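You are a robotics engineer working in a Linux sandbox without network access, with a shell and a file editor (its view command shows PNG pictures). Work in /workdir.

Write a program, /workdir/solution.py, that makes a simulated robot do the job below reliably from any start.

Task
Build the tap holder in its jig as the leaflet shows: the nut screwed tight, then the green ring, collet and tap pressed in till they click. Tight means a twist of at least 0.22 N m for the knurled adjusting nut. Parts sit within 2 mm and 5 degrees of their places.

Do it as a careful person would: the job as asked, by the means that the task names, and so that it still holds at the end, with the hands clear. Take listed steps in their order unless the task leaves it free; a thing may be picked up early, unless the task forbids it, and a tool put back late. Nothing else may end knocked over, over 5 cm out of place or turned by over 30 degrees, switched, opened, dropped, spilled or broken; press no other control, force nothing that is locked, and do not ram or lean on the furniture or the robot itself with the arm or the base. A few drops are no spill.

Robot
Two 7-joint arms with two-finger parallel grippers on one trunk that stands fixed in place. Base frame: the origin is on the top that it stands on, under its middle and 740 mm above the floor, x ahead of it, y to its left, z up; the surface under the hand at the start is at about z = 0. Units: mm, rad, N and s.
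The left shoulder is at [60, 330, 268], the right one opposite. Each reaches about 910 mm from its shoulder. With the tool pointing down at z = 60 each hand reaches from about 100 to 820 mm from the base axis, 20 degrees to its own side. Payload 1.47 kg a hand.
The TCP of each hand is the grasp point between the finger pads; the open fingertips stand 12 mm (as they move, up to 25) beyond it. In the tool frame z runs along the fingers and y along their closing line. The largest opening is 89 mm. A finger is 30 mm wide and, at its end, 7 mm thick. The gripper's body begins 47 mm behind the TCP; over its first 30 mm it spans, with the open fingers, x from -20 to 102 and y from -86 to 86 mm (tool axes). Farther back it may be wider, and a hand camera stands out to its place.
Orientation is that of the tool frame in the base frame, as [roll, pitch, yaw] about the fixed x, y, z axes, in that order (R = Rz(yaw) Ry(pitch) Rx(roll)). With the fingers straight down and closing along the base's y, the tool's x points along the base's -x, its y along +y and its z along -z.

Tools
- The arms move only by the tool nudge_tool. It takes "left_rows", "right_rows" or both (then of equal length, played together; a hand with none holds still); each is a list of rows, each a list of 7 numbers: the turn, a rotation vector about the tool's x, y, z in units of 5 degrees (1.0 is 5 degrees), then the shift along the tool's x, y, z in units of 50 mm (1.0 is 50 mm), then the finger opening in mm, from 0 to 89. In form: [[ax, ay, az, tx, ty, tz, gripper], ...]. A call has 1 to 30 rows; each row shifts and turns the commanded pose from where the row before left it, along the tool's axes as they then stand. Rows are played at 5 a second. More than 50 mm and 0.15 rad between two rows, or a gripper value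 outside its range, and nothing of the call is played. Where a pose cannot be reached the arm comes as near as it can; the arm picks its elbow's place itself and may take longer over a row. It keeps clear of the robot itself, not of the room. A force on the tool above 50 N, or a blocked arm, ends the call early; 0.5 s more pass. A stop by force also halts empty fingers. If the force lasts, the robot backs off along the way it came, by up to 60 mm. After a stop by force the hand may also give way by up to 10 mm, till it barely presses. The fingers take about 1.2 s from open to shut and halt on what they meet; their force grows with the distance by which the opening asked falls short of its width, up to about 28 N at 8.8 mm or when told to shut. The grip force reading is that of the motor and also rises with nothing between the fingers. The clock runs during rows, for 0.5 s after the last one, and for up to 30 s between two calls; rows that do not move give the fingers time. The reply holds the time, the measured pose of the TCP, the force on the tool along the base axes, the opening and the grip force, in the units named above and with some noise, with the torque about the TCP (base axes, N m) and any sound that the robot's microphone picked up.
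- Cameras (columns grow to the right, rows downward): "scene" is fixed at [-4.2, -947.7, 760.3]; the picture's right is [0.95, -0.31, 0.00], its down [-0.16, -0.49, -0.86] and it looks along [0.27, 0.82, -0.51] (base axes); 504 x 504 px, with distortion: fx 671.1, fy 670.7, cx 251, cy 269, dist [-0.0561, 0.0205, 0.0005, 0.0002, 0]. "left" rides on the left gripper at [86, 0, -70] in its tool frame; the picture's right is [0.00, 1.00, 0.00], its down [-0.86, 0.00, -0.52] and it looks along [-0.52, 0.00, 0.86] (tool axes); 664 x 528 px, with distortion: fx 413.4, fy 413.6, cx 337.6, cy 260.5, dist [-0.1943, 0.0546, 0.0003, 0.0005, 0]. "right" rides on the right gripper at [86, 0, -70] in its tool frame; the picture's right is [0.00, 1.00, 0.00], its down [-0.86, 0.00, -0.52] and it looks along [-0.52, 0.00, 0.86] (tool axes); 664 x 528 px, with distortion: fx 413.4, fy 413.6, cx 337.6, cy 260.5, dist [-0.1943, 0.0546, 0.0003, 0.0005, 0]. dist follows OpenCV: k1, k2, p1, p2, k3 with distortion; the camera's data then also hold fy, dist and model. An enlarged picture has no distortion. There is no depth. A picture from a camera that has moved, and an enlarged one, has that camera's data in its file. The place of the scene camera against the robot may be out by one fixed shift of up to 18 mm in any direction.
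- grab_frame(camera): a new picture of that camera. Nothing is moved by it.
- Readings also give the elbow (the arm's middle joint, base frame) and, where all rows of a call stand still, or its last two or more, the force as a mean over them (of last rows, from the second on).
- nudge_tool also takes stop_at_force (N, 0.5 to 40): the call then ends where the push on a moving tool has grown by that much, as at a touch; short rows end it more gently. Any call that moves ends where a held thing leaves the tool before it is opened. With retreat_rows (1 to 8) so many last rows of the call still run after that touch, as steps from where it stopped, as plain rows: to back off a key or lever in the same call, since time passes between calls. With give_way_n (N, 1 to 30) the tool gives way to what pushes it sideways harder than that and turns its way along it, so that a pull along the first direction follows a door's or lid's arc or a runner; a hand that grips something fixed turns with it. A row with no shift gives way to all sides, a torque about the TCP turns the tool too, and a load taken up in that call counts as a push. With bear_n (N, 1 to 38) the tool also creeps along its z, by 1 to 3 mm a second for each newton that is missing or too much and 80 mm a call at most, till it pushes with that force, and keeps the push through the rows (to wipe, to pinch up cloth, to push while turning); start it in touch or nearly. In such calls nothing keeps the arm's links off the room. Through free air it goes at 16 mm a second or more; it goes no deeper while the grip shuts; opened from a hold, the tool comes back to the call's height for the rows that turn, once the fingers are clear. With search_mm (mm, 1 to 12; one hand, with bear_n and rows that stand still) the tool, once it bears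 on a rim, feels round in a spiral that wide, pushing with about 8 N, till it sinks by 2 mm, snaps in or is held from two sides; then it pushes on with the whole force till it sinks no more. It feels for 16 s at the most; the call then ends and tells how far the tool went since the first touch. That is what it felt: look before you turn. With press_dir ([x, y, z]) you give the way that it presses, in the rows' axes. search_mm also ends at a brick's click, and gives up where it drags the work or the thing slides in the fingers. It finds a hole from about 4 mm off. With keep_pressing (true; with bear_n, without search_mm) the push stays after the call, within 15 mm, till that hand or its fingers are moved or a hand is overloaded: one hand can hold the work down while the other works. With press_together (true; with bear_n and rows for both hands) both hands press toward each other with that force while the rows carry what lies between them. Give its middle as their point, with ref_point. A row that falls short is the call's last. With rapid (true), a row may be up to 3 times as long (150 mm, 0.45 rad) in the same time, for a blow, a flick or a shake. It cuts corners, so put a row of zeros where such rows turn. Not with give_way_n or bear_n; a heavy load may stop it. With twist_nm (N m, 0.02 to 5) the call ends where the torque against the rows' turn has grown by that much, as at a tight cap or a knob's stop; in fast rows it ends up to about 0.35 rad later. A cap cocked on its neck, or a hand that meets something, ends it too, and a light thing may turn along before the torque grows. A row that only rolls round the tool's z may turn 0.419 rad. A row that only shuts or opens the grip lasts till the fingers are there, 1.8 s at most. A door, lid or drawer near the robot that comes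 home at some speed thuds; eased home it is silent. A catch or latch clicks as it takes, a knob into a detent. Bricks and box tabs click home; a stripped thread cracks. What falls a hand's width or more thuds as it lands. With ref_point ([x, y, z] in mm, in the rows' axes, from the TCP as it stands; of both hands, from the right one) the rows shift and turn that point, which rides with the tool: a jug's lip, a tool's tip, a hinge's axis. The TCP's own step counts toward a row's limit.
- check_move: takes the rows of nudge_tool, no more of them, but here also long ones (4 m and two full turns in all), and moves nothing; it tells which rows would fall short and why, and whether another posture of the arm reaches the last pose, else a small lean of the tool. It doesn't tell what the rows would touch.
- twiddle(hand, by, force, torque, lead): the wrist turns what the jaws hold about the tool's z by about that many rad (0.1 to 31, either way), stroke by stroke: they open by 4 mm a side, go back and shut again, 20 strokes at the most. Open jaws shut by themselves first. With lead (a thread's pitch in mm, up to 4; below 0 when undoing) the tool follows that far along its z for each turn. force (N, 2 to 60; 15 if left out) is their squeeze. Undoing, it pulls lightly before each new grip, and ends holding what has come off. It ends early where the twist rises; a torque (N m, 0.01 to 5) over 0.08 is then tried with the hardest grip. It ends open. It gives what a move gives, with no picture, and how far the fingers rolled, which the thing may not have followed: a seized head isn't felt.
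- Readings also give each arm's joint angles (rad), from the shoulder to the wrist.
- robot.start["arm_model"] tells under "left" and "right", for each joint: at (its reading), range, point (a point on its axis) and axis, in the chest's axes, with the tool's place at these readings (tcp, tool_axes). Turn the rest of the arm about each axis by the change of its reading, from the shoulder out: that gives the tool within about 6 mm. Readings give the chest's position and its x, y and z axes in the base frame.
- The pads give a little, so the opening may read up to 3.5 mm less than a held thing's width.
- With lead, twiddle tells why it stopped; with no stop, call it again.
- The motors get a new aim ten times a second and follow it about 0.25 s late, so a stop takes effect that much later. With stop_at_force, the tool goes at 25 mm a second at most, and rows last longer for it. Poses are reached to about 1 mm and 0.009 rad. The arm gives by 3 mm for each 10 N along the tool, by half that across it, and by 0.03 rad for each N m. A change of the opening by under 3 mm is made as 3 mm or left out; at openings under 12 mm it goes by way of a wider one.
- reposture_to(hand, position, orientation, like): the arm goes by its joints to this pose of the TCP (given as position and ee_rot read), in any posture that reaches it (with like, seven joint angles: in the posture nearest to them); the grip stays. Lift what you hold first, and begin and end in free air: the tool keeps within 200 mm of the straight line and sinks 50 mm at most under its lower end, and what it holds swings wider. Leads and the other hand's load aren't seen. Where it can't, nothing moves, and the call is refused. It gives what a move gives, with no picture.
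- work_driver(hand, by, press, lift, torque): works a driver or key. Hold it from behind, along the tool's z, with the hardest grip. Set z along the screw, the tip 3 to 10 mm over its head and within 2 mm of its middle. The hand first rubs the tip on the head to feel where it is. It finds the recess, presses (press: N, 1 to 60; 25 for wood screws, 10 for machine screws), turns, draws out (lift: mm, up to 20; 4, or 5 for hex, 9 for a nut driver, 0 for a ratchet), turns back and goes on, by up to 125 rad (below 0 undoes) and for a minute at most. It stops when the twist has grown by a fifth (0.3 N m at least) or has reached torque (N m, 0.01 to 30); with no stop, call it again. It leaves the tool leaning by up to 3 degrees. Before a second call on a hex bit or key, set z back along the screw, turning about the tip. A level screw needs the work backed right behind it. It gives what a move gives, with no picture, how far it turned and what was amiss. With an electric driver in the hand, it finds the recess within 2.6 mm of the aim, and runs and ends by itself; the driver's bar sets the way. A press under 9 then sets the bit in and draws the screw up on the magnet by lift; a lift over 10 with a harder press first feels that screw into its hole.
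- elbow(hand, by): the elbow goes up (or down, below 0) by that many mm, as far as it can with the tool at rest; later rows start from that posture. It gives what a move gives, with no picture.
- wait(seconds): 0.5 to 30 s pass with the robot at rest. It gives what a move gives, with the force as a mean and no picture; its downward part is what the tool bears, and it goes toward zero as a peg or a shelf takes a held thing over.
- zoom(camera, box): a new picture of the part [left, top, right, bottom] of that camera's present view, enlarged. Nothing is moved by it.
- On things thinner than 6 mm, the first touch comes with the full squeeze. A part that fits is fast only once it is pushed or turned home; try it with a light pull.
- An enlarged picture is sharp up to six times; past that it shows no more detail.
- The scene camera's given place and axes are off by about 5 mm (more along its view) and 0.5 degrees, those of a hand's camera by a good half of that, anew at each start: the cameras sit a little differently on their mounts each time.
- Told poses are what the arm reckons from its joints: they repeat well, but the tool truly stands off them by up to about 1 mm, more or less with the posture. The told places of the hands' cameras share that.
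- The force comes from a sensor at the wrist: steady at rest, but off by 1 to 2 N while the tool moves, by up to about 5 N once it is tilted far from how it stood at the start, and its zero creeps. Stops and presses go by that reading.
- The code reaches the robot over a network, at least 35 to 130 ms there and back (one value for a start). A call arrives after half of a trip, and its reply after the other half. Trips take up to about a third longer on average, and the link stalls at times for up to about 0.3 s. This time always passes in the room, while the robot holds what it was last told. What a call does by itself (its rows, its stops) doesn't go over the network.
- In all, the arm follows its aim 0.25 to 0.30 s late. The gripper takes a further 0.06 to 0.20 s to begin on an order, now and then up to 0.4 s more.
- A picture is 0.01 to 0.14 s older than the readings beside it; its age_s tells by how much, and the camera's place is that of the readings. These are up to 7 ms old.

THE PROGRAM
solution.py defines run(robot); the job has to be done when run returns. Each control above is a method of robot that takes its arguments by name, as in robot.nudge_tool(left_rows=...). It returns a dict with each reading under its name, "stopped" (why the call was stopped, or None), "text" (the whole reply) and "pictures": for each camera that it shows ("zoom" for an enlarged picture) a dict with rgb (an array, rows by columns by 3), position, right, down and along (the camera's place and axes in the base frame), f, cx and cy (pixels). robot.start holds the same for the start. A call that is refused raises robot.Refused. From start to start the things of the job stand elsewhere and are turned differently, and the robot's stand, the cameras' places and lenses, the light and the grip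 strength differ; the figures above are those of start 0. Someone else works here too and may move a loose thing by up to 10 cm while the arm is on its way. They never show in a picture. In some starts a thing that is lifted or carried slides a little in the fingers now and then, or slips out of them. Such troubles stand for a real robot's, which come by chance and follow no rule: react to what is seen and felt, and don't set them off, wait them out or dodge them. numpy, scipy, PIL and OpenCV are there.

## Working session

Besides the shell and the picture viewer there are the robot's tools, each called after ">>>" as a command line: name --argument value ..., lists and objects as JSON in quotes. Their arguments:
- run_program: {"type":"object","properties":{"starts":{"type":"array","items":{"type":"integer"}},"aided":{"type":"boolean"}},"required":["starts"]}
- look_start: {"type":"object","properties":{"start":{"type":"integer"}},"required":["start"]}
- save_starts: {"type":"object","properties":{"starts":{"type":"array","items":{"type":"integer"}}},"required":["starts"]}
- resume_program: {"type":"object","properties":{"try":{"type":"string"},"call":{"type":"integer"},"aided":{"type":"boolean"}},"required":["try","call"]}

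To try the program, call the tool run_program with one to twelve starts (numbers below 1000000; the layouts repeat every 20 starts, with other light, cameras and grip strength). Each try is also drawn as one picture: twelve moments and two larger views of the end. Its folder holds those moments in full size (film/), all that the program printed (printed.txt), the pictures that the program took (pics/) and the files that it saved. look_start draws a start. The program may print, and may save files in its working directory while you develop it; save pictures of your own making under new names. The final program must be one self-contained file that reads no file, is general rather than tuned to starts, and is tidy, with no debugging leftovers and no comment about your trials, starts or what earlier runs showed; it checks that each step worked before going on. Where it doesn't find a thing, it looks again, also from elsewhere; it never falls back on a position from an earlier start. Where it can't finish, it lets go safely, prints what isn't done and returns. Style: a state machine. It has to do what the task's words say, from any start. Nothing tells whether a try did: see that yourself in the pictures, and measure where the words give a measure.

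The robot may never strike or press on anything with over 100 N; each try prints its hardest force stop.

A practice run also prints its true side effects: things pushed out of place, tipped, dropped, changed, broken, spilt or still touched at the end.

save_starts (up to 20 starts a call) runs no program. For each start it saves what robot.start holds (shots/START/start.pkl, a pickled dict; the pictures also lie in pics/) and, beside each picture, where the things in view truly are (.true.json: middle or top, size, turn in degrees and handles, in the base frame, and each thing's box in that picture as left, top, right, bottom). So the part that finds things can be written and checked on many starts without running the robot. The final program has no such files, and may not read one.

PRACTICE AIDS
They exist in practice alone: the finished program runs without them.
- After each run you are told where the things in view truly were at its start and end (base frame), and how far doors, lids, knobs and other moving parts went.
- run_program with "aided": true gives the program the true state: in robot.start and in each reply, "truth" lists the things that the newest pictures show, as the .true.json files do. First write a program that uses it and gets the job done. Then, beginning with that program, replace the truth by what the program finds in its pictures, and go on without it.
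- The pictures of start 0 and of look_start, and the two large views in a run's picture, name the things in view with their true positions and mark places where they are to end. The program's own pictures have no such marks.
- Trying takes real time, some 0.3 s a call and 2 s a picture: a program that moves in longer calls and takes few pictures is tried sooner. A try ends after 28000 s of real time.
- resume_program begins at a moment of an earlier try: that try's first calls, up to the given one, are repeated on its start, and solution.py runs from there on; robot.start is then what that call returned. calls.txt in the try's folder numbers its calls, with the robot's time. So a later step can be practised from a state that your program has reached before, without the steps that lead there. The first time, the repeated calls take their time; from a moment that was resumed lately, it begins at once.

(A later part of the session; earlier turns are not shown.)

```bash
cd /workdir && cat src/60_job*
```

```text
# ---------------------------------------------------------------- the job

class State(Enum):
    SURVEY = auto()
    CALIBRATE = auto()
    TAKE_STOCK = auto()
    FIND = auto()
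    GRASP = auto()
    SET_DOWN = auto()
    INSERT = auto()
    KEY = auto()
    SCREW = auto()
    PRESS = auto()
    CHECK = auto()
    RECOVER = auto()
    FINISH = auto()
    END = auto()


@dataclass(frozen=True)
class Step:
    kind: Kind
    top: float      # the height of the part's top once it is home
    then: State     # what follows once it has gone in

    @property
    def seat(self):
        return self.top - self.kind.shape.height


LEAFLET_STEPS = [
    Step(BODY, 111.0, State.KEY), Step(FRICTION_DISC, 57.0, State.CHECK), Step(DRIVE_RING, 66.2, State.CHECK),
    Step(FRICTION_DISC, 70.2, State.CHECK), Step(PRESSURE_PLATE, 75.2, State.CHECK),
    Step(WAVE_SPRING, 80.2, State.CHECK), Step(WAVE_SPRING, 85.2, State.CHECK), Step(SLIP_WASHER, 88.2, State.CHECK),
    Step(NUT, 100.2, State.SCREW), Step(GREEN_RING, 111.0, State.PRESS), Step(COLLET, 123.0, State.PRESS),
    Step(TAP, 182.3, State.PRESS)]

TRIES_PER_STEP = 16
HOVER = 55.0            # above the mouth, where the camera sees both it and the held part
BLOCK_TO_SLOT = deg(54.0)   # from where the body's dogs meet the outside of the jig's blocks
THREAD_PITCH = 1.5
PRESS_LIMIT = 38.0
TIGHT = 0.33            # N m


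class Job:
    """The state machine: the method of each state does its work and gives the next state."""

    def __init__(self, robot):
        self.robot, self.bench = robot, Bench()
        self.hands = [Hand(robot, "left"), Hand(robot, "right")]
        self.hand, self.parked, self.calibrated = self.hands[0], [], []
        self.steps, self.tries, self.surveys = list(LEAFLET_STEPS), 0, 0
        self.overhead, self.ahead = [], []
        self.part = self.grip = self.hold = self.axis = None
        self.swap_hands, self.failed_grasps = False, []

    def run(self):
        state = State.SURVEY
        while state is not State.END:
            if state in (State.SURVEY, State.FIND, State.RECOVER):
                self.tries += 1
                state = state if self.tries <= TRIES_PER_STEP else State.FINISH
            try:
                state = getattr(self, state.name.lower())()
            except (Trouble, self.robot.Refused) as trouble:
                print(f"{state.name.lower()}: {trouble}")
                state = State.END if state is State.FINISH else State.RECOVER

    @property
    def step(self):
        return self.steps[0]

    @property
    def kind(self):
        return self.steps[0].kind

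    @property
    def planner(self):
        held = self.hand.held_width is not None
        return Planner(self.hand, self.bench, apply(self.hold, self.kind.shape.cloud(8.0)) if held else None)

    @property
    def can_go_in(self):
        return can_insert(self.kind, self.grip, self.hold)

    def is_at_holder(self, place):
        return bool(self.bench.built) and np.linalg.norm(place[:2] - self.bench.built[0].pose[:2, 3]) < 15

    # ---- looking

    def park(self, hand):
        if hand not in self.parked:
            aside = [(0, frame(pointing_down(yaw), (150, hand.side * 680, 400))) for yaw in np.pi + deg([0, 45, -45])]
            if not Planner(hand, self.bench).travel_to_any(aside):
                raise Trouble("no way to park the arm")
            self.parked.append(hand)

    def use(self, hand):
        """Takes one hand for the work, with its fingers open and the other one out of its way."""
        for other in self.hands:
            if other is not hand:
                self.park(other)
        self.hand, self.parked = hand, [other for other in self.parked if other is not hand]
        if hand.opening < WIDE_OPEN:
            hand.grip(WIDE_OPEN)

    def survey(self):
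        """Pictures of the whole table, from other places each time."""
        yaw, x, ys = [(0, 340, (330, 100)), (np.pi, 460, (380, 130)), (0, 400, (420, 30))][self.surveys % 3]
        self.surveys += 1
        self.overhead, self.ahead = [], []
        for hand in sorted(self.hands, key=lambda h: h is not self.hand):
            self.use(hand)
            for y in ys:
                target = np.array([x, hand.side * y, 0.0])
                options = [(4 * abs(a), aimed(target, 532, yaw + a, deg(-37))) for a in deg([0, 20, -20, 45, -45])]
                if self.planner.travel_to_any(options):
                    self.overhead.append(hand.look(target, 255))
            target = np.array([600, hand.side * ys[1], 130.0])
            if self.planner.travel_to_any([(abs(a), aimed(target, 520, a, deg(8))) for a in deg([0, 20, -20])]):
                self.ahead.append(hand.look())
        complete = self.overhead and self.ahead and self.bench.find_furniture(self.overhead, self.ahead)
        if JIG not in self.bench.furniture or not complete and self.surveys < 3:
            return State.SURVEY
        return State.CALIBRATE if len(self.calibrated) < len(self.hands) else State.TAKE_STOCK

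    def calibrate(self):
        """Finds how each camera sits on its mount, from views of the empty jig."""
        for hand in sorted(self.hands, key=lambda h: h is not self.hand):
            if hand in self.calibrated:
                continue
            self.use(hand)
            jig, views = self.bench.furniture[JIG], []
            for distance, pitch in (380, 12), (190, 0), (190, -20), (260, 20), (190, 0):
                if self.planner.go_to_see(jig, distance, views, deg(pitch)):
                    views.append(hand.look(jig.centre, 85))
            views += [view for view in showing(self.overhead, jig.centre) if view.camera is hand.camera]
            jig = fit_mount(views, jig)
            if jig is None:
                del self.bench.furniture[JIG]
                return State.SURVEY
            self.bench.furniture[JIG] = jig
            self.calibrated.append(hand)
        self.bench.find_furniture(self.overhead, self.ahead)
        return State.TAKE_STOCK

    def take_stock(self):
        self.bench.loose = [thing for thing in self.bench.loose if thing.outline]
        self.bench.take_stock(self.overhead, [step.kind for step in self.steps])
        return State.FIND if self.bench.sightings(self.kind) else State.SURVEY

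    def find(self):
        """Makes out the next part's pose from close by, and looks around if it isn't where it seemed to be."""
        bench, kind = self.bench, self.kind
        if not bench.sightings(kind):
            return State.SURVEY
        lead = min(bench.sightings(kind), key=lambda thing: np.linalg.norm(thing.centre - self.hand.pose[:3, 3]))
        self.use(self.hands[int(lead.centre[1] < 0) ^ self.swap_hands])
        views = []
        for _ in range(2):
            if self.planner.go_to_see(lead, 240, views):
                views.append(self.hand.look(lead.centre, 42 + kind.shape.size / 2))
        if not views:
            self.swap_hands = not self.swap_hands
            return State.FIND
        self.part = bench.make_out(lead, views, 30)
        if self.part:
            for other in [thing for thing in bench.near(self.part.centre, 45, self.part) if thing in bench.loose]:
                bench.make_out(other, views, 10)
            return State.GRASP
        print(f"the {kind.name} isn't where it seemed to be")
        bench.loose.remove(lead)
        bench.false_leads.append(lead.centre)
        if len(bench.false_leads) % 2 == 0:
            return State.SURVEY
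        views = []
        for _ in range(2):
            if self.planner.go_to_see(lead, 380, views):
                views.append(self.hand.look(lead.centre, 180))
        bench.take_stock(views, [step.kind for step in self.steps if step.kind is kind])
        return State.FIND

    # ---- handling

    def approach(self):
        """Takes the hand to where a grasp of the part begins; gives the grasp and how far it is from there."""
        for _ in range(4):
            grasp = self.planner.grasp(self.part, self.failed_grasps)
            if grasp is None:
                break
            self.failed_grasps.append(grasp.tool)
            if self.hand.opening != grasp.opening:
                self.hand.grip(grasp.opening)
            run_up = 40 + tip_depth(grasp.grip.width) - apply(grasp.hold, self.kind.shape.cloud(4.0))[:, 2].min()
            if self.planner.travel(shifted(grasp.tool, -grasp.tool[:3, 2] * run_up)) and self.hand.can_move(grasp.tool):
                return grasp, run_up
        return None, None

    def grasp(self):
        hand, kind, part = self.hand, self.kind, self.part
        grasp, run_up = self.approach()
        if grasp is None:
            self.swap_hands = not self.swap_hands
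            return State.FIND
        ahead, self.grip = grasp.tool[:3, 2], grasp.grip
        seen = align([hand.look(part.centre, 20 + kind.shape.size / 2)], kind.shape, part.pose, CLOSE, 3.0,
                     screens=self.bench.near(part.centre, 80, part))
        if not is_sure(seen) or np.linalg.norm(seen.centre - part.centre) > 3.5:
            print(f"the {kind.name} seems to have moved")
            self.failed_grasps.pop()
            return State.FIND
        goal = shifted(grasp.tool, seen.centre - part.centre)
        hand.move(shifted(goal, -ahead * (run_up - 32)), step=15.0)
        short = hand.advance(ahead, run_up - 37, 6.0, 4.0)
        if short < 2:
            short = hand.advance(ahead, (goal - hand.pose)[:3, 3] @ ahead)
        if 2 > short > 0.3 and hand.stopped:
            hand.shift(-0.5 * ahead)
        if short < 3:
            hand.grip(0)
        if short >= 3 or abs(hand.width - self.grip.width) > 3.5:
            print(f"the fingers missed the {kind.name}")
            hand.grip(grasp.opening)
            hand.shift(-ahead * run_up, step=15.0)
            return State.FIND
        self.hold = shifted(grasp.hold, (goal - hand.pose)[:3, 3] @ goal[:3, :3] * (1, 0, 1))
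        hand.held_width = hand.width
        self.bench.loose.remove(part)
        self.bench.false_leads, self.swap_hands, self.failed_grasps = [], False, []
        if self.is_at_holder(part.centre) and not hand.shift(Z * 12, step=1.5, stop_at_force=3.0):
            print(f"the {kind.name} is fast on the holder")
            self.let_go()
            return State.SCREW if kind is NUT else State.CHECK
        hand.move(shifted(hand.aim, Z * 12), shifted(hand.aim, Z * 24), shifted(hand.aim, Z * 55), step=16.0)
        return State.INSERT if self.can_go_in else State.SET_DOWN

    def measure_hold(self, view):
        """Finds how the part now lies in the fingers."""
        shape, tool = self.kind.shape, view.tool
        pose, axes = tool @ self.hold, tool[:3, :3]
        middle = apply(pose, self.grip.middle)
        attitudes = [shifted(about(middle, turn(axes[:, 1], a)) @ pose, -middle) for a in deg(np.arange(-48, 49, 4))]
        places = middle + grid(span(-15, 15, 1), [0], span(-15, 15 + shape.height / 5, 1)) @ axes.T
        spread = [2.5, 0.7, 2.5, 0.005, 0.1, 0.005]
        expected, *others = (align([view], shape, start, spread, 2.5, axes) for start in
                             (pose, *best_few(shape, search([view], shape, attitudes, places, 1.5), 4)))
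        best = max([expected, *others], key=lambda fit: fit.outline + 0.1 * (fit is expected))
        if best.outline > 0.35:
            self.hold = np.linalg.inv(tool) @ best.pose

    def let_go(self):
        """Opens the fingers and draws them clear."""
        hand, self.hold = self.hand, None
        hand.grip(self.grip.width + 14)
        back = shifted(hand.aim, -hand.aim[:3, 2] * 36)
        hand.move(back, shifted(back, Z * 10), step=12.0, must_reach=False)

    def set_down(self):
        """Puts the held part on the table so that it can be taken in a better way."""
        hand, shape = self.hand, self.kind.shape
        self.measure_hold(hand.look(apply(hand.pose @ self.hold, shape.middle), 20 + shape.size / 2))
        places = self.planner.resting_places(self.kind, self.grip, self.hold)
        if not self.planner.carry([(cost, shifted(T, Z * 25)) for cost, T in places]):
            raise Trouble("no place to put the part down")
        self.measure_hold(hand.look(apply(hand.pose @ self.hold, shape.middle), 20 + shape.size / 2))
        part = Thing(shape, hand.pose @ self.hold)
        if part.axis[2] > np.cos(deg(30)):
            hand.move(about(part.centre, swing(part.axis, Z)) @ hand.aim)
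        gap = Thing(shape, hand.pose @ self.hold).cloud(4.0)[:, 2].min()
        if hand.advance(-Z, gap - 5, 5.0, 4.0) < 1:
            hand.advance(-Z, 9, 3.0, 1.0)
        self.bench.loose.append(Thing(shape, hand.pose @ self.hold))
        self.let_go()
        return State.FIND

    # ---- building

    def mouth(self):
        """What the next part goes on or into, and the height of its rim."""
        if not self.bench.built:
            return self.bench.furniture[JIG], 38.0
        if self.kind is TAP:
            return self.bench.built[-1], self.bench.built[-1].pose[2, 3] + COLLET.shape.height
        return Thing(SHAFT_END, self.bench.built[0].pose), LEAFLET_STEPS[0].top

    def holding(self, height, yaw=0.0):
        """The tool's pose that holds the part upright on the holder's axis, with its lower end at that height."""
        R = turn(Z, yaw) @ swing(self.hand.aim[:3, :3] @ self.hold[:3, 2], Z) @ self.hand.aim[:3, :3]
        return frame(R, self.axis + Z * height - R @ self.hold[:3, 3])

    def held_height(self):
        return (self.hand.pose @ self.hold)[2, 3]

    def line_up(self):
        """Measures the held part and the mouth under it in one picture."""
        hand, (mouth, rim) = self.hand, self.mouth()
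        part = Thing(self.kind.shape, hand.pose @ self.hold)
        eye = apply(hand.pose, LENS[:3, 3])
        top, bottom = apply(part.pose, Z * part.shape.height) - eye, self.axis + Z * rim - eye
        view = hand.look(eye + 150 * unit(unit(top) + unit(bottom)), 75 * angle_between(top, bottom) + 30)
        self.measure_hold(view)
        screens = [Thing(part.shape, hand.pose @ self.hold), *(t for t in self.bench.built[1:] if t is not mouth)]
        seen = best_of(align([view], mouth.shape, shifted(mouth.pose, hand.pose[:3, 0] * off),
                             [1.5, 1.5, 0.1, 0.002, 0.002, 0.002], 2.5, screens=screens) for off in (0, 2, -2, 4, -4))
        if seen.outline > 0.3:
            self.axis = seen.pose[:3, 3] * (1, 1, 0)

    def enter(self, rim, aside):
        """Lowers the part past the rim with a twist, so that it slides in and doesn't jam; tells whether it did."""
        hand = self.hand
        twist = 0.0 if self.kind is TAP and lean_of(self.hold) > deg(18) else 0.07 if hand.q[6] > 0 else -0.07
        start = shifted(self.holding(rim + 3, -4 * twist), hand.aim[:3, :2] @ aside * 1.2)
        centre = (start @ self.hold)[:3, 3]
        hand.move(start, step=15.0)
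        hand.move(*(shifted(about(centre, turn(Z, twist * depth)) @ start, -Z * depth) for depth in range(1, 12)),
                  stop_at_force=7.0)
        return self.held_height() < rim - 4

    def lower(self):
        """Guides the part down as far as it goes; tells whether it may be let go there."""
        hand, seat = self.hand, self.step.seat
        if self.held_height() > seat + 18:
            hand.advance(-Z, self.held_height() - seat - 12, step=3.0)
        hand.advance(-Z, self.held_height() - seat + (6 if self.kind is TAP else 2))
        return self.kind is not TAP or abs(self.held_height() - seat) < 4.5

    def insert(self):
        hand, (mouth, rim) = self.hand, self.mouth()
        self.axis = mouth.pose[:3, 3] * (1, 1, 0)
        around = self.bench.cloud(12.0)
        around = around[np.linalg.norm((around - self.axis)[:, :2], axis=1) > 35]
        roomy = [Planner.room(self.holding(self.step.seat, yaw), bulk(self.kind.width + 14), around) > 8 for yaw in YAWS]
        options = [self.holding(rim + HOVER, yaw) for yaw in YAWS[roomy & np.roll(roomy, 1) & np.roll(roomy, -1)]]
        roll = 0.6 if self.step.then in (State.KEY, State.SCREW) else 0
        postures = [hand.arm.posture(T)[0] for T in options]
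        if not self.planner.carry([(roll * abs(q[6]), T) for q, T in zip(postures, options) if q is not None]):
            return State.SET_DOWN
        for aside in (0, 0), (0, 0), (1, 0), (-1, 0), (0, 1), (0, -1):
            for _ in range(3):
                self.line_up()
                if not self.can_go_in:
                    return State.SET_DOWN
                if hand.is_at(self.holding(rim + HOVER), 5):
                    break
                hand.move(self.holding(rim + HOVER), step=15.0)
            hand.sounds = ""
            if self.enter(rim, aside) and self.lower():
                if self.kind is not BODY:
                    self.let_go()
                return self.step.then
            print(f"the {self.kind.name} didn't go in")
            hand.shift(Z * (rim + HOVER - self.held_height()), step=12.0)
        return State.RECOVER if self.kind is TAP else State.SET_DOWN

    def spin(self, angle, **guard):
        """Turns the tool clockwise round the holder's axis; tells whether it got all the way."""
        start = self.hand.aim
        goals = [about(self.axis, turn(Z, -a)) @ start for a in np.linspace(0, angle, 2 + int(abs(angle) / 0.115))[1:]]
        return self.hand.move(*goals, sweep=0.03 if guard else 0.12, **guard)

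    def key(self):
        """Turns the body till the dogs under its flange sit in the jig's slots."""
        hand, seat = self.hand, self.step.seat
        way = -1 if hand.q[6] > 0 else 1

        def is_down():
            return self.held_height() < seat + 2.2

        def lower_after(angle):
            hand.shift(Z * (seat + 12 - self.held_height()), step=6.0)
            self.spin(angle)
            hand.advance(-Z, 14)

        for _ in range(3):
            if not is_down():
                lower_after(deg(60) * way)
                if is_down():
                    way = -way
        for _ in range(3):
            if not is_down():
                break
            hand.shift(Z * 1.0)
            if self.spin(deg(88) * way, twist_nm=0.12):
                break
            blocked = hand.pose
            if not self.spin(-deg(14) * way, twist_nm=0.12):
                hand.advance(-Z, 3)
                self.let_go()
                return State.CHECK
            backed = abs(rotation_between(blocked, hand.aim)[2])
            for angle in BLOCK_TO_SLOT + backed, deg(-2.5), deg(5), deg(-7.5), deg(10):
                lower_after(angle * way)
                if is_down():
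                    break
        print("the body's dogs didn't find the slots")
        hand.shift(Z * (38 + HOVER - self.held_height()), step=12.0)
        return State.SET_DOWN if self.tries % 2 else State.INSERT

    def over_axis(self, height, opening):
        """The upright tool on the holder's axis, with its fingertips at that height."""
        aim = self.hand.aim
        return frame(swing(aim[:3, 2], -Z) @ aim[:3, :3], self.axis + Z * (height + tip_depth(opening)))

    def touch(self):
        """Feels for the top of the part from above; gives how much higher than home it is."""
        hand, top = self.hand, self.step.top
        opening = 26.0 if self.kind is GREEN_RING else 30.0 if self.kind.is_ring else 0.0
        above = max(top, LEAFLET_STEPS[0].top) + 14
        if hand.opening != opening:
            hand.move(raised(hand.aim, above + 26), self.over_axis(above, opening), step=20.0)
            hand.grip(opening)
        else:
            clear = hand.pose[2, 3] - tip_depth(opening) + 4
            hand.move(shifted(hand.aim, Z * 4), self.over_axis(clear, opening), step=3.0)
        tips = hand.pose[2, 3] - tip_depth(opening)
        if tips < top + 6 or hand.advance(-Z, tips - top - 5, step=3.5) < 1:
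            hand.advance(-Z, hand.pose[2, 3] - tip_depth(opening) - top + 5, step=1.0)
        return hand.pose[2, 3] - tip_depth(opening) - top

    def draw_back(self):
        self.hand.move(raised(self.hand.aim, max(self.step.top, LEAFLET_STEPS[0].top) + 45), step=15.0)

    def not_home(self):
        """Leaves the part to be looked for at the holder."""
        self.draw_back()
        self.bench.loose.append(Thing(self.kind.shape, flat(*self.axis[:2], self.step.seat + 5)))
        return State.FIND

    def screw(self):
        hand = self.hand
        hand.move(self.over_axis(self.step.seat + 8, self.kind.width), step=15.0)
        for _ in range(5):
            hand.call("twiddle", hand=hand.name, by=14, lead=THREAD_PITCH, torque=TIGHT)
            hand.opening = max(hand.width, self.kind.width + 8)
            if "torque asked for" in hand.stopped:
                return State.CHECK
        return self.not_home()

    def press(self):
        hand = self.hand
        for _ in range(3):
            if not -2.5 < self.touch() < 12:
                break
            hand.push_to_click(PRESS_LIMIT)
            if "snap" in hand.sounds:
                return State.CHECK
        return self.not_home()

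    def check(self):
        """Makes sure by its height that the part is home."""
        hand, step = self.hand, self.step
        off = self.touch()
        if off > 1.5 and step.then is State.CHECK:
            hand.advance(-Z, off + 3, 12.0)
            off = self.touch()
        if abs(off) > (2.2 if step.then is not State.PRESS else 5):
            print(f"the {step.kind.name} stands {off:.1f} mm from home")
            return self.not_home()
        self.draw_back()
        self.bench.built.append(Thing(step.kind.shape, shifted(self.bench.furniture[JIG].pose, Z * step.seat)))
        print(f"the {step.kind.name} is home ({off:+.1f} mm)")
        self.steps, self.tries = self.steps[1:], 0
        return State.FIND if self.steps else State.FINISH

    def recover(self):
        """Gets the hand clear after a slip or a bump."""
        hand = self.hand
        if "force" in hand.stopped:
            self.bench.bumps.append(hand.pose[:3, 3])
        if hand.held_width is not None or self.hold is None:
            hand.shift(Z * float(np.clip(230 - hand.pose[2, 3], 0, 60)), step=10.0, must_reach=False)
        if hand.held_width is not None:
            return State.INSERT if self.kind is TAP and self.can_go_in else State.SET_DOWN
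        if self.hold is None:
            return State.SURVEY if len(self.calibrated) < len(self.hands) else State.FIND
        x, y, z = middle = apply(hand.pose @ self.hold, self.kind.shape.middle)
        self.let_go()
        if self.is_at_holder(middle) and self.step.then is State.CHECK:
            return State.CHECK
        height = min(z, self.step.seat) if self.is_at_holder(middle) else 10
        self.bench.loose.append(Thing(self.kind.shape, flat(x, y, height)))
        return State.FIND

    def finish(self):
        """Lets go of what is still held, moves the hands away and tells what is left to do."""
        left = ", ".join(step.kind.name for step in self.steps)
        print(f"not fitted: {left}" if left else "the tap holder is built")
        if self.hand.held_width is not None:
            self.hand.advance(-Z, self.held_height() + 10, step=3.0)
            self.let_go()
        for hand in self.hands:
            self.park(hand)
        return State.END


def run(robot):
    Job(robot).run()
```

```bash
cd /workdir && cat src/40_arm* src/50_bench*
```

```text
# ---------------------------------------------------------------- arms

DOWN = np.diag([-1.0, 1.0, -1.0])
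WIDE_OPEN = 89.0


def pointing_down(yaw, pitch=0.0):
    """Tool axes with the fingers down; a positive pitch tips the hand toward its camera's side."""
    return turn(Z, yaw) @ DOWN @ turn(Y, -pitch)


def tip_depth(opening):
    """How far the fingertips stand beyond the TCP."""
    return np.interp(opening, [0, 12, 22, 35, 44, 55, 70, 89], [24.6, 25.4, 25.5, 24.9, 23.9, 22.3, 19, 12.4])


def fingers(opening, closed=None):
    """Blocks round the fingers in the tool frame, with all they sweep when they shut to `closed`."""
    closed = opening if closed is None else closed
    tip, inner, outer = tip_depth(closed), closed / 2, opening / 2
    root, knuckle = tip_depth(opening) - 40, 51 + 0.4 * opening
    blocks = [((-15.5, 15.5), (inner, outer + 7), (root, tip)),
              ((-9.5, 9.5), (outer, outer + 13), (root - 5, tip - 9)),
              ((-10, 10), (outer + 3, (outer + 13 + knuckle) / 2), (-70, root + 4)),
              ((-10, 10), (outer + 3, knuckle), (-90, root - 14))]
    return [Box(DARK, x, np.multiply(y, side), z) for x, y, z in blocks for side in (1, -1)]


PALM = [Box(PALE, (-24, 24), (-50, 50), (-90, -47)), Box(PALE, (-38, 38), (-50, 50), (-150, -90)),
        Box(PALE, (-45, 45), (-45, 45), (-290, -150)), Box(DARK, (-58, -30), (-18, 18), (-122, -82)),
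        Box(DARK, (70, 112), (-15, 15), (-104, -62)), Box(DARK, (30, 95), (-15, 15), (-130, -90))]


@cache
def bulk(opening, closed=None):
    """The low and high corners of the hand's blocks, with the fingertips cut short and room round the rest."""
    low, high = np.array([(block.low, block.high) for block in fingers(opening, closed) + PALM]).transpose(1, 0, 2)
    high[:2, 2] -= 2
    margin = np.repeat([0, 1, 2, 3, 6], [2, 2, 2, 2, len(PALM)])[:, None]
    return low - margin, high + margin


def angle_about(axis, u, v):
    return np.arctan2(np.cross(u, v) @ axis, (u * v).sum(-1) - (u @ axis) * (v @ axis))


def two_turns(a, b, u, v, sign):
    """Angles s and t with turn(a, s) turn(b, t) u = v, for axes square to each other."""
    along_a, along_b = v @ a, u @ b
    with np.errstate(invalid="ignore"):
        across = sign * np.sqrt((u * u).sum(-1) - along_a ** 2 - along_b ** 2)
    between = along_a[:, None] * a + along_b[:, None] * b + across[:, None] * np.cross(a, b)
    return angle_about(a, between, v), angle_about(b, u, between)


class Arm:
    """The kinematics of one arm."""

    def __init__(self, model, chest):
        self.at, self.range = np.array(model["at"]), np.array(model["range"])
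        self.point, self.axis = np.array(model["point"]) + chest, unit(model["axis"])
        axes = Rotation.from_matrix(np.array(model["tool_axes"]).T).as_matrix()
        self.home = frame(axes, np.array(model["tcp"]) + chest)

    def joint(self, i, angle):
        R = turn(self.axis[i], angle)
        return frame(R, self.point[i] - R @ self.point[i])

    def link(self, q, last):
        T = np.eye(4)
        for i in range(last + 1):
            T = T @ self.joint(i, q[..., i] - self.at[i])
        return T

    def tool(self, q):
        return self.link(q, 6) @ self.home

    def forearm(self, q):
        """Points from the elbow to the wrist."""
        return apply(self.link(q, 3), np.linspace(self.point[3], self.point[4], 8))

    def postures(self, T):
        """Joint angles that give the tool's pose with the wrist bent forward, over the last joint's range."""
        axis, shoulder, elbow, wrist = self.axis, self.point[1], self.point[3], self.point[4]
        rolls = np.arange(*self.range[6], 0.05) - self.at[6]
        t7, s4, s5, s1 = grid(rolls, (1, -1), (1, -1), (1, -1)).T
        G = T @ np.linalg.inv(self.home) @ self.joint(6, -t7)
        reach = np.linalg.norm(apply(G, wrist) - shoulder, axis=1)
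        upper, fore = np.linalg.norm(shoulder - elbow), np.linalg.norm(wrist - elbow)
        cos = (upper ** 2 + fore ** 2 - reach ** 2) / (2 * upper * fore)
        t4 = angle_about(axis[3], wrist - elbow, shoulder - elbow) + s4 * np.arccos(np.clip(cos, -1, 1))
        t5, t6 = two_turns(axis[4], axis[5], apply(np.linalg.inv(G), shoulder) - wrist,
                           apply(self.joint(3, -t4), shoulder) - wrist, s5)
        solved = (abs(cos) < 0.99) & np.isfinite(t5)
        if not solved.any():
            return np.zeros((0, 7))
        G, t4, t5, t6, t7, s1 = (a[solved] for a in (G, t4, t5, t6, t7, s1))
        R = (G @ self.joint(5, -t6) @ self.joint(4, -t5) @ self.joint(3, -t4))[:, :3, :3]
        t1, t2 = np.nan_to_num(two_turns(axis[0], axis[1], np.tile(axis[2], (len(R), 1)), R @ axis[2], s1))
        t3 = angle_about(axis[2], axis[1], turn(axis[1], -t2) @ turn(axis[0], -t1) @ R @ axis[1])
        middle = self.range.mean(1)
        q = wrap(np.stack([t1, t2, t3, t4, t5, t6, t7], 1) + self.at - middle) + middle
        return q[((q > self.range[:, 0] + 0.05) & (q < self.range[:, 1] - 0.05)).all(1) & (q[:, 5] > 0)]

    def posture(self, T, like=None):
        """The easiest joint angles for a pose, with the elbow up, and how strained they are."""
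        q = self.postures(T)
        if not len(q):
            return None, np.inf
        room = np.minimum(q - self.range[:, 0], self.range[:, 1] - q)
        strain = (q ** 2 @ (0.15, 0, 0.6, 0, 0.3, 0, 0.03) + (np.maximum(0.35 - room, 0) ** 2).sum(1) * 12
                  + np.maximum(480 - apply(self.link(q, 3), self.point[3])[:, 2], 0) / 120
                  + np.maximum(0.35 - q[:, 5], 0) * 3 + np.maximum(0.2 - room[:, 3], 0) * 25)
        best = (strain + (0 if like is None else 3 * ((q - like) ** 2).sum(1))).argmin()
        return q[best], strain[best]


class Trouble(Exception):
    """A move went wrong, or the held part has left the fingers."""


class Hand:
    """One arm with its gripper and camera."""

    def __init__(self, robot, name):
        self.robot, self.name, self.side = robot, name, 1 if name == "left" else -1
        self.arm = Arm(robot.start["arm_model"][name], np.array(robot.start["chest position"]))
        self.camera = Camera(robot.start["pictures"][name])
        self.sounds = ""
        self.read(robot.start)
        self.aim, self.opening, self.held_width = self.pose, WIDE_OPEN, None

    def read(self, reply):
        def own(key):
            return np.array(reply[f"{self.name}_{key}"], float)

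        self.pose = frame(Rotation.from_euler("xyz", own("ee_rot")).as_matrix(), own("position"))
        self.q, self.width, self.force = own("joint angles"), float(own("grip_width")), own("wrist_force")
        self.stopped = reply.get("stopped") or ""
        self.sounds += str(reply.get("heard") or "")

    def call(self, control, aim=None, **arguments):
        """Runs a control of the robot that is to end at `aim`."""
        self.read(getattr(self.robot, control)(**arguments))
        arrived = aim is not None and not self.stopped and self.is_at(aim, 2.5)
        self.aim = aim if arrived else self.pose
        if self.held_width is not None and self.width < self.held_width - 4:
            self.held_width = None
            raise Trouble("the part left the fingers")

    def is_at(self, T, within):
        return np.linalg.norm((T - self.pose)[:3, 3]) < within and angle_from(self.pose, T) < within / 80

    def rows(self, poses):
        return [[*(rotation_between(a, b) / deg(5)).tolist(), *((b - a)[:3, 3] @ a[:3, :3] / 50).tolist(), self.opening]
                for a, b in zip([self.aim, *poses], poses)]

    def way(self, goals, step, sweep):
        return [pose for a, b in zip([self.aim, *goals], goals) for pose in between(a, b, step, sweep)]

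    def play(self, poses, aim, **guard):
        self.call("nudge_tool", aim, **{f"{self.name}_rows": self.rows(poses)}, **guard)

    def move(self, *goals, step=40.0, sweep=0.14, must_reach=True, **guard):
        """Goes through the poses in straight lines; tells whether it got there without the guard stopping it."""
        poses = self.way(goals, step, sweep)
        for first in range(0, len(poses), 30):
            leg = poses[first:first + 30]
            self.play(leg, leg[-1], **guard)
            if self.stopped and not guard:
                raise Trouble(self.stopped)
            if self.stopped or not self.is_at(leg[-1], 12):
                if must_reach and not self.stopped:
                    raise Trouble("the arm fell short")
                return False
        return True

    def can_move(self, *goals):
        rows = self.rows(self.way(goals, 400.0, 1.0))
        return "fall short" not in self.robot.check_move(**{f"{self.name}_rows": rows})["text"]

    def shift(self, by, **how):
        return self.move(shifted(self.aim, by), **how)

    def advance(self, direction, distance, force=4.0, step=1.5):
        """Feels its way ahead till something stands firm; gives the distance that was left."""
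        end = self.pose[:3, 3] + direction * distance
        for _ in range(8):
            arrived = self.shift(direction * distance, step=step, stop_at_force=force)
            distance, before = (end - self.pose[:3, 3]) @ direction, distance
            if arrived or distance < 0.3 or distance > before - 0.6:
                break
        return distance

    def push_to_click(self, limit):
        """From a light touch, pushes down harder and harder till there is a click or the force is at the limit,
        then eases off. The arm yields sideways under load, so each step also steers it back."""
        start, rest, pushed = self.pose, self.force, np.zeros(3)
        while "snap" not in self.sounds and (self.force - rest)[2] < limit and pushed[2] > -40:
            by = ((start - self.pose)[:3, 3] + 0.2 * (self.force - rest)) * (1, 1, 0) - 2.5 * Z
            self.play([shifted(self.aim, np.clip(by, -2.5, 2.5))], None)
            if self.stopped:
                return
            pushed += np.clip(by, -2.5, 2.5)
        self.play(self.way([shifted(self.aim, -pushed)], 5.0, 1.0), None)

    def grip(self, opening):
        self.opening, self.held_width = float(min(opening, WIDE_OPEN)), None
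        self.move(self.aim)

    def reposture(self, T, q):
        try:
            self.call("reposture_to", T, hand=self.name, position=T[:3, 3].tolist(), like=q.tolist(),
                      orientation=Rotation.from_matrix(T[:3, :3]).as_euler("xyz").tolist())
        except self.robot.Refused:
            return False
        if self.stopped:
            raise Trouble(self.stopped)
        return True

    def look(self, target=None, radius=None):
        """A picture of all that lies within the radius of the target, or of the whole view."""
        box = self.camera.box(self.pose, target, radius)
        picture = self.robot.zoom(camera=self.name, box=box)["pictures"]["zoom"]
        return View(picture, self.camera, self.pose, self.width)


# ---------------------------------------------------------------- the bench

TABLE = np.array([400.0, 0, 0])
FAR_EDGE = 600.0    # of the work area; beyond it the bench holds things of its own

# How far a pose may be out, in three shifts and three turns.
ROUGH = np.array([3, 3, 3, 0.15, 0.15, 0.15])
CLOSE = np.array([2, 2, 0.7, 0.02, 0.02, 0.02])
SLIDING = np.array([10, 10, 0, 0, 0, 0.1])


def attitudes_of(kind, lean, grain):
    """The ways in which a part may rest at this lean, with its mark at the origin; and the mark's height."""
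    R = turn(Y, deg(lean))
    count = 1 + int(np.sin(deg(lean)) * np.pi * kind.shape.size / grain / (3.2 if kind.is_ring else 2))
    turned = turn(Z, np.arange(count) * 2 * np.pi / count) @ R
    return frame(turned, -turned @ Z * kind.mark), -((kind.shape.cloud(4.0) - Z * kind.mark) @ R[2]).min()


def best_of(things):
    return max(things, key=lambda thing: thing.quality, default=None)


class Bench:
    """What is known of the things on the table."""

    def __init__(self):
        self.furniture = {TRUNK: Thing(TRUNK, np.eye(4))}
        self.loose, self.built, self.false_leads, self.bumps = [], [], [], []

    def things(self, but=None):
        return [thing for thing in (*self.furniture.values(), *self.loose, *self.built) if thing is not but]

    def near(self, place, radius, but=None):
        return [thing for thing in self.things(but)
                if np.linalg.norm((thing.cloud(12.0) - place)[:, :2], axis=1).min() < radius]

    def cloud(self, step, but=None):
        return np.vstack([thing.cloud(step) for thing in self.things(but)])

    def sightings(self, kind):
        return [thing for thing in self.loose if thing.shape is kind.shape]

    def place_furniture(self, views, shape, look, yaws, reach, grain):
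        """Finds a piece of furniture: where it last stood, or else anywhere by the way it looks at first."""
        def fitted(model, pose):
            return best_of(align([view], model, pose, SLIDING, grain * 1.3)
                           for view in showing(views, apply(pose, model.middle)) or views)

        best = fitted(shape, self.furniture[shape].pose) if shape in self.furniture else None
        if not is_sure(best):
            places = TABLE + grid(span(*reach, grain), span(-480, 480, grain), [0])
            places = places[np.any([view.shows(places) & (view.tinted(MAT, places, 30) < 0.3) for view in views], 0)]
            scored = search(views, look, [flat(0, 0, 0, yaw) for yaw in yaws], places, grain)
            best = best_of(fitted(look, pose) for pose in best_few(look, scored, 6))
        if is_sure(best):
            self.furniture[shape] = Thing(shape, best.pose, best.outline, best.colour)

    def find_furniture(self, overhead, ahead):
        self.place_furniture(ahead, LEAFLET, LEAFLET, span(-2.7, -0.45, 0.05), (0, 380), 9)
        if JIG not in self.furniture:
            self.place_furniture(overhead, JIG, JIG, span(-np.pi / 2, np.pi / 2, 0.13)[1:], (-280, 200), 5)
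        for each in BOARDS:
            self.place_furniture(overhead, each.bare, each.full, span(-np.pi, np.pi, 0.1)[1:], (-280, 200), 7)
        return len(self.furniture) == 3 + len(BOARDS)

    def ground(self, around, reach, grain, but=None):
        """The places round a point on which a part may rest."""
        places = around * (1, 1, 0) + grid(span(-reach[0], reach[0], grain), span(-reach[1], reach[1], grain), [0])
        cloud, levels = self.cloud(8.0, but), [places]
        for height in (10, 20, 38):
            support = KDTree(cloud[abs(cloud[:, 2] - height) < 1.5] * (1, 1, 0))
            levels.append(places[support.query(places, distance_upper_bound=10)[0] < 10] + Z * height)
        return np.vstack(levels + [self.furniture[JIG].pose[:3, 3] + np.outer(span(15, 125, grain), Z)])

    def clashes(self, thing, others):
        """Whether the thing would take up the room of the table or of one of the others."""
        core = apply(thing.pose, thing.shape.core())
        inside = core[:, 2] < -1
        for other in others:
            if np.linalg.norm(other.centre - thing.centre) < 0.7 * (other.shape.size + thing.shape.size):
                inside |= other.shape.contains(apply(np.linalg.inv(other.pose), core))
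        return inside.mean() > 0.25

    def candidates(self, kind, views, ground, grain, others):
        """The poses on the ground that go best with the views, each after its score."""
        scored = []
        for lean in kind.leans:
            attitudes, height = attitudes_of(kind, lean, grain)
            places = ground + Z * height
            places = places[np.any([view.tinted(kind.colour, places, 0.35 * kind.width) > 0.15 for view in views], 0)]
            unlikely = 0.15 * ramp(lean, 30, 60) if kind.is_ring else 0
            scored += [(score - unlikely, pose) for score, pose in search(views, kind.shape, attitudes, places, grain)]
        scored.sort(key=lambda s: -s[0])
        return list(islice((s for s in scored if not self.clashes(Thing(kind.shape, s[1]), others)), 150))

    def is_new(self, kind, place):
        return all(np.linalg.norm((place - thing.centre)[:2]) > 30 for thing in self.sightings(kind))

    def at_station(self, kind, views):
        """A part of this kind that stands at its place on a board."""
        poses = [self.furniture[each.bare].pose @ flat(*place) for each in BOARDS if each.bare in self.furniture
                 for owner, place in each.stations if owner is kind]
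        best = best_of(align(showing(views, pose[:3, 3]), kind.shape, pose, CLOSE, 3.0)
                       for pose in poses if self.is_new(kind, pose[:3, 3]) and self.doubt(pose[:3, 3]) < 0.2)
        return best if best and best.outline > 0.3 and best.colour > 0.4 else None

    def doubt(self, place):
        """What speaks against a part being at the place: looks there that were in vain, and a far reach."""
        in_vain = sum(np.linalg.norm((place - other)[:2]) < 30 for other in self.false_leads)
        return 0.15 * in_vain + 0.12 * ramp(place[0], FAR_EDGE - 80, FAR_EDGE - 20)

    def spot(self, kind, views):
        """The likeliest sign of a part of this kind among what the known things don't account for."""
        others = self.things()
        fresh = [view.apart_from(others, kind.colour) for view in views]
        ground = self.ground(TABLE, (330, 550), 2.5)
        scored = self.candidates(kind, fresh, ground[ground[:, 0] < FAR_EDGE], 2.5, others)
        things = [(score, Thing(kind.shape, pose)) for score, pose in scored if score > 0.35]
        things = [(score - self.doubt(t.centre), t) for score, t in things if self.is_new(kind, t.centre)]
        score, lead = max(things, key=lambda s: s[0], default=(0, None))
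        nearby = [(score, t.pose) for score, t in things if np.linalg.norm(t.centre - lead.centre) < 60]
        best = best_of(align(showing(views, lead.centre), kind.shape, pose, ROUGH, 3.5)
                       for pose in best_few(kind.shape, nearby, 6))
        if is_sure(best) and best.outline > 0.55:
            return best
        return lead if score > (0.35 if kind.colour == SHINY else 0.5) else None

    def take_stock(self, views, wanted):
        """Notes where those of the wanted parts seem to be whose places aren't known."""
        for find in (self.at_station, self.spot):
            for kind in PLAINEST_FIRST:
                for _ in range(wanted.count(kind) - len(self.sightings(kind))):
                    lead = find(kind, views)
                    self.loose += [lead] if lead else []

    def make_out(self, lead, views, reach):
        """Puts the exact pose of a part in place of the lead, from close views; gives None if it isn't there."""
        kind = KIND_OF[lead.shape]
        others = [thing for thing in self.near(lead.centre, reach + 60, lead)
                  if thing not in self.loose or is_sure(thing)]
        ground = self.ground(lead.centre, [reach + kind.shape.size / 4] * 2, 2.0, lead)
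        scored = self.candidates(kind, [view.with_streaks() for view in views], ground, 2.0, others)
        fits = [align(views, kind.shape, pose, ROUGH, 3.0) for pose in (lead.pose, *best_few(kind.shape, scored, 10))]
        best = max((fit for fit in fits if not self.clashes(fit, others)), default=None,
                   key=lambda fit: fit.quality - 0.004 * np.linalg.norm(fit.centre - lead.centre))
        best = best and align(views, kind.shape, best.pose, ROUGH, 1.5, screens=others)
        if not is_sure(best):
            return None
        self.loose[self.loose.index(lead)] = best
        return best
```

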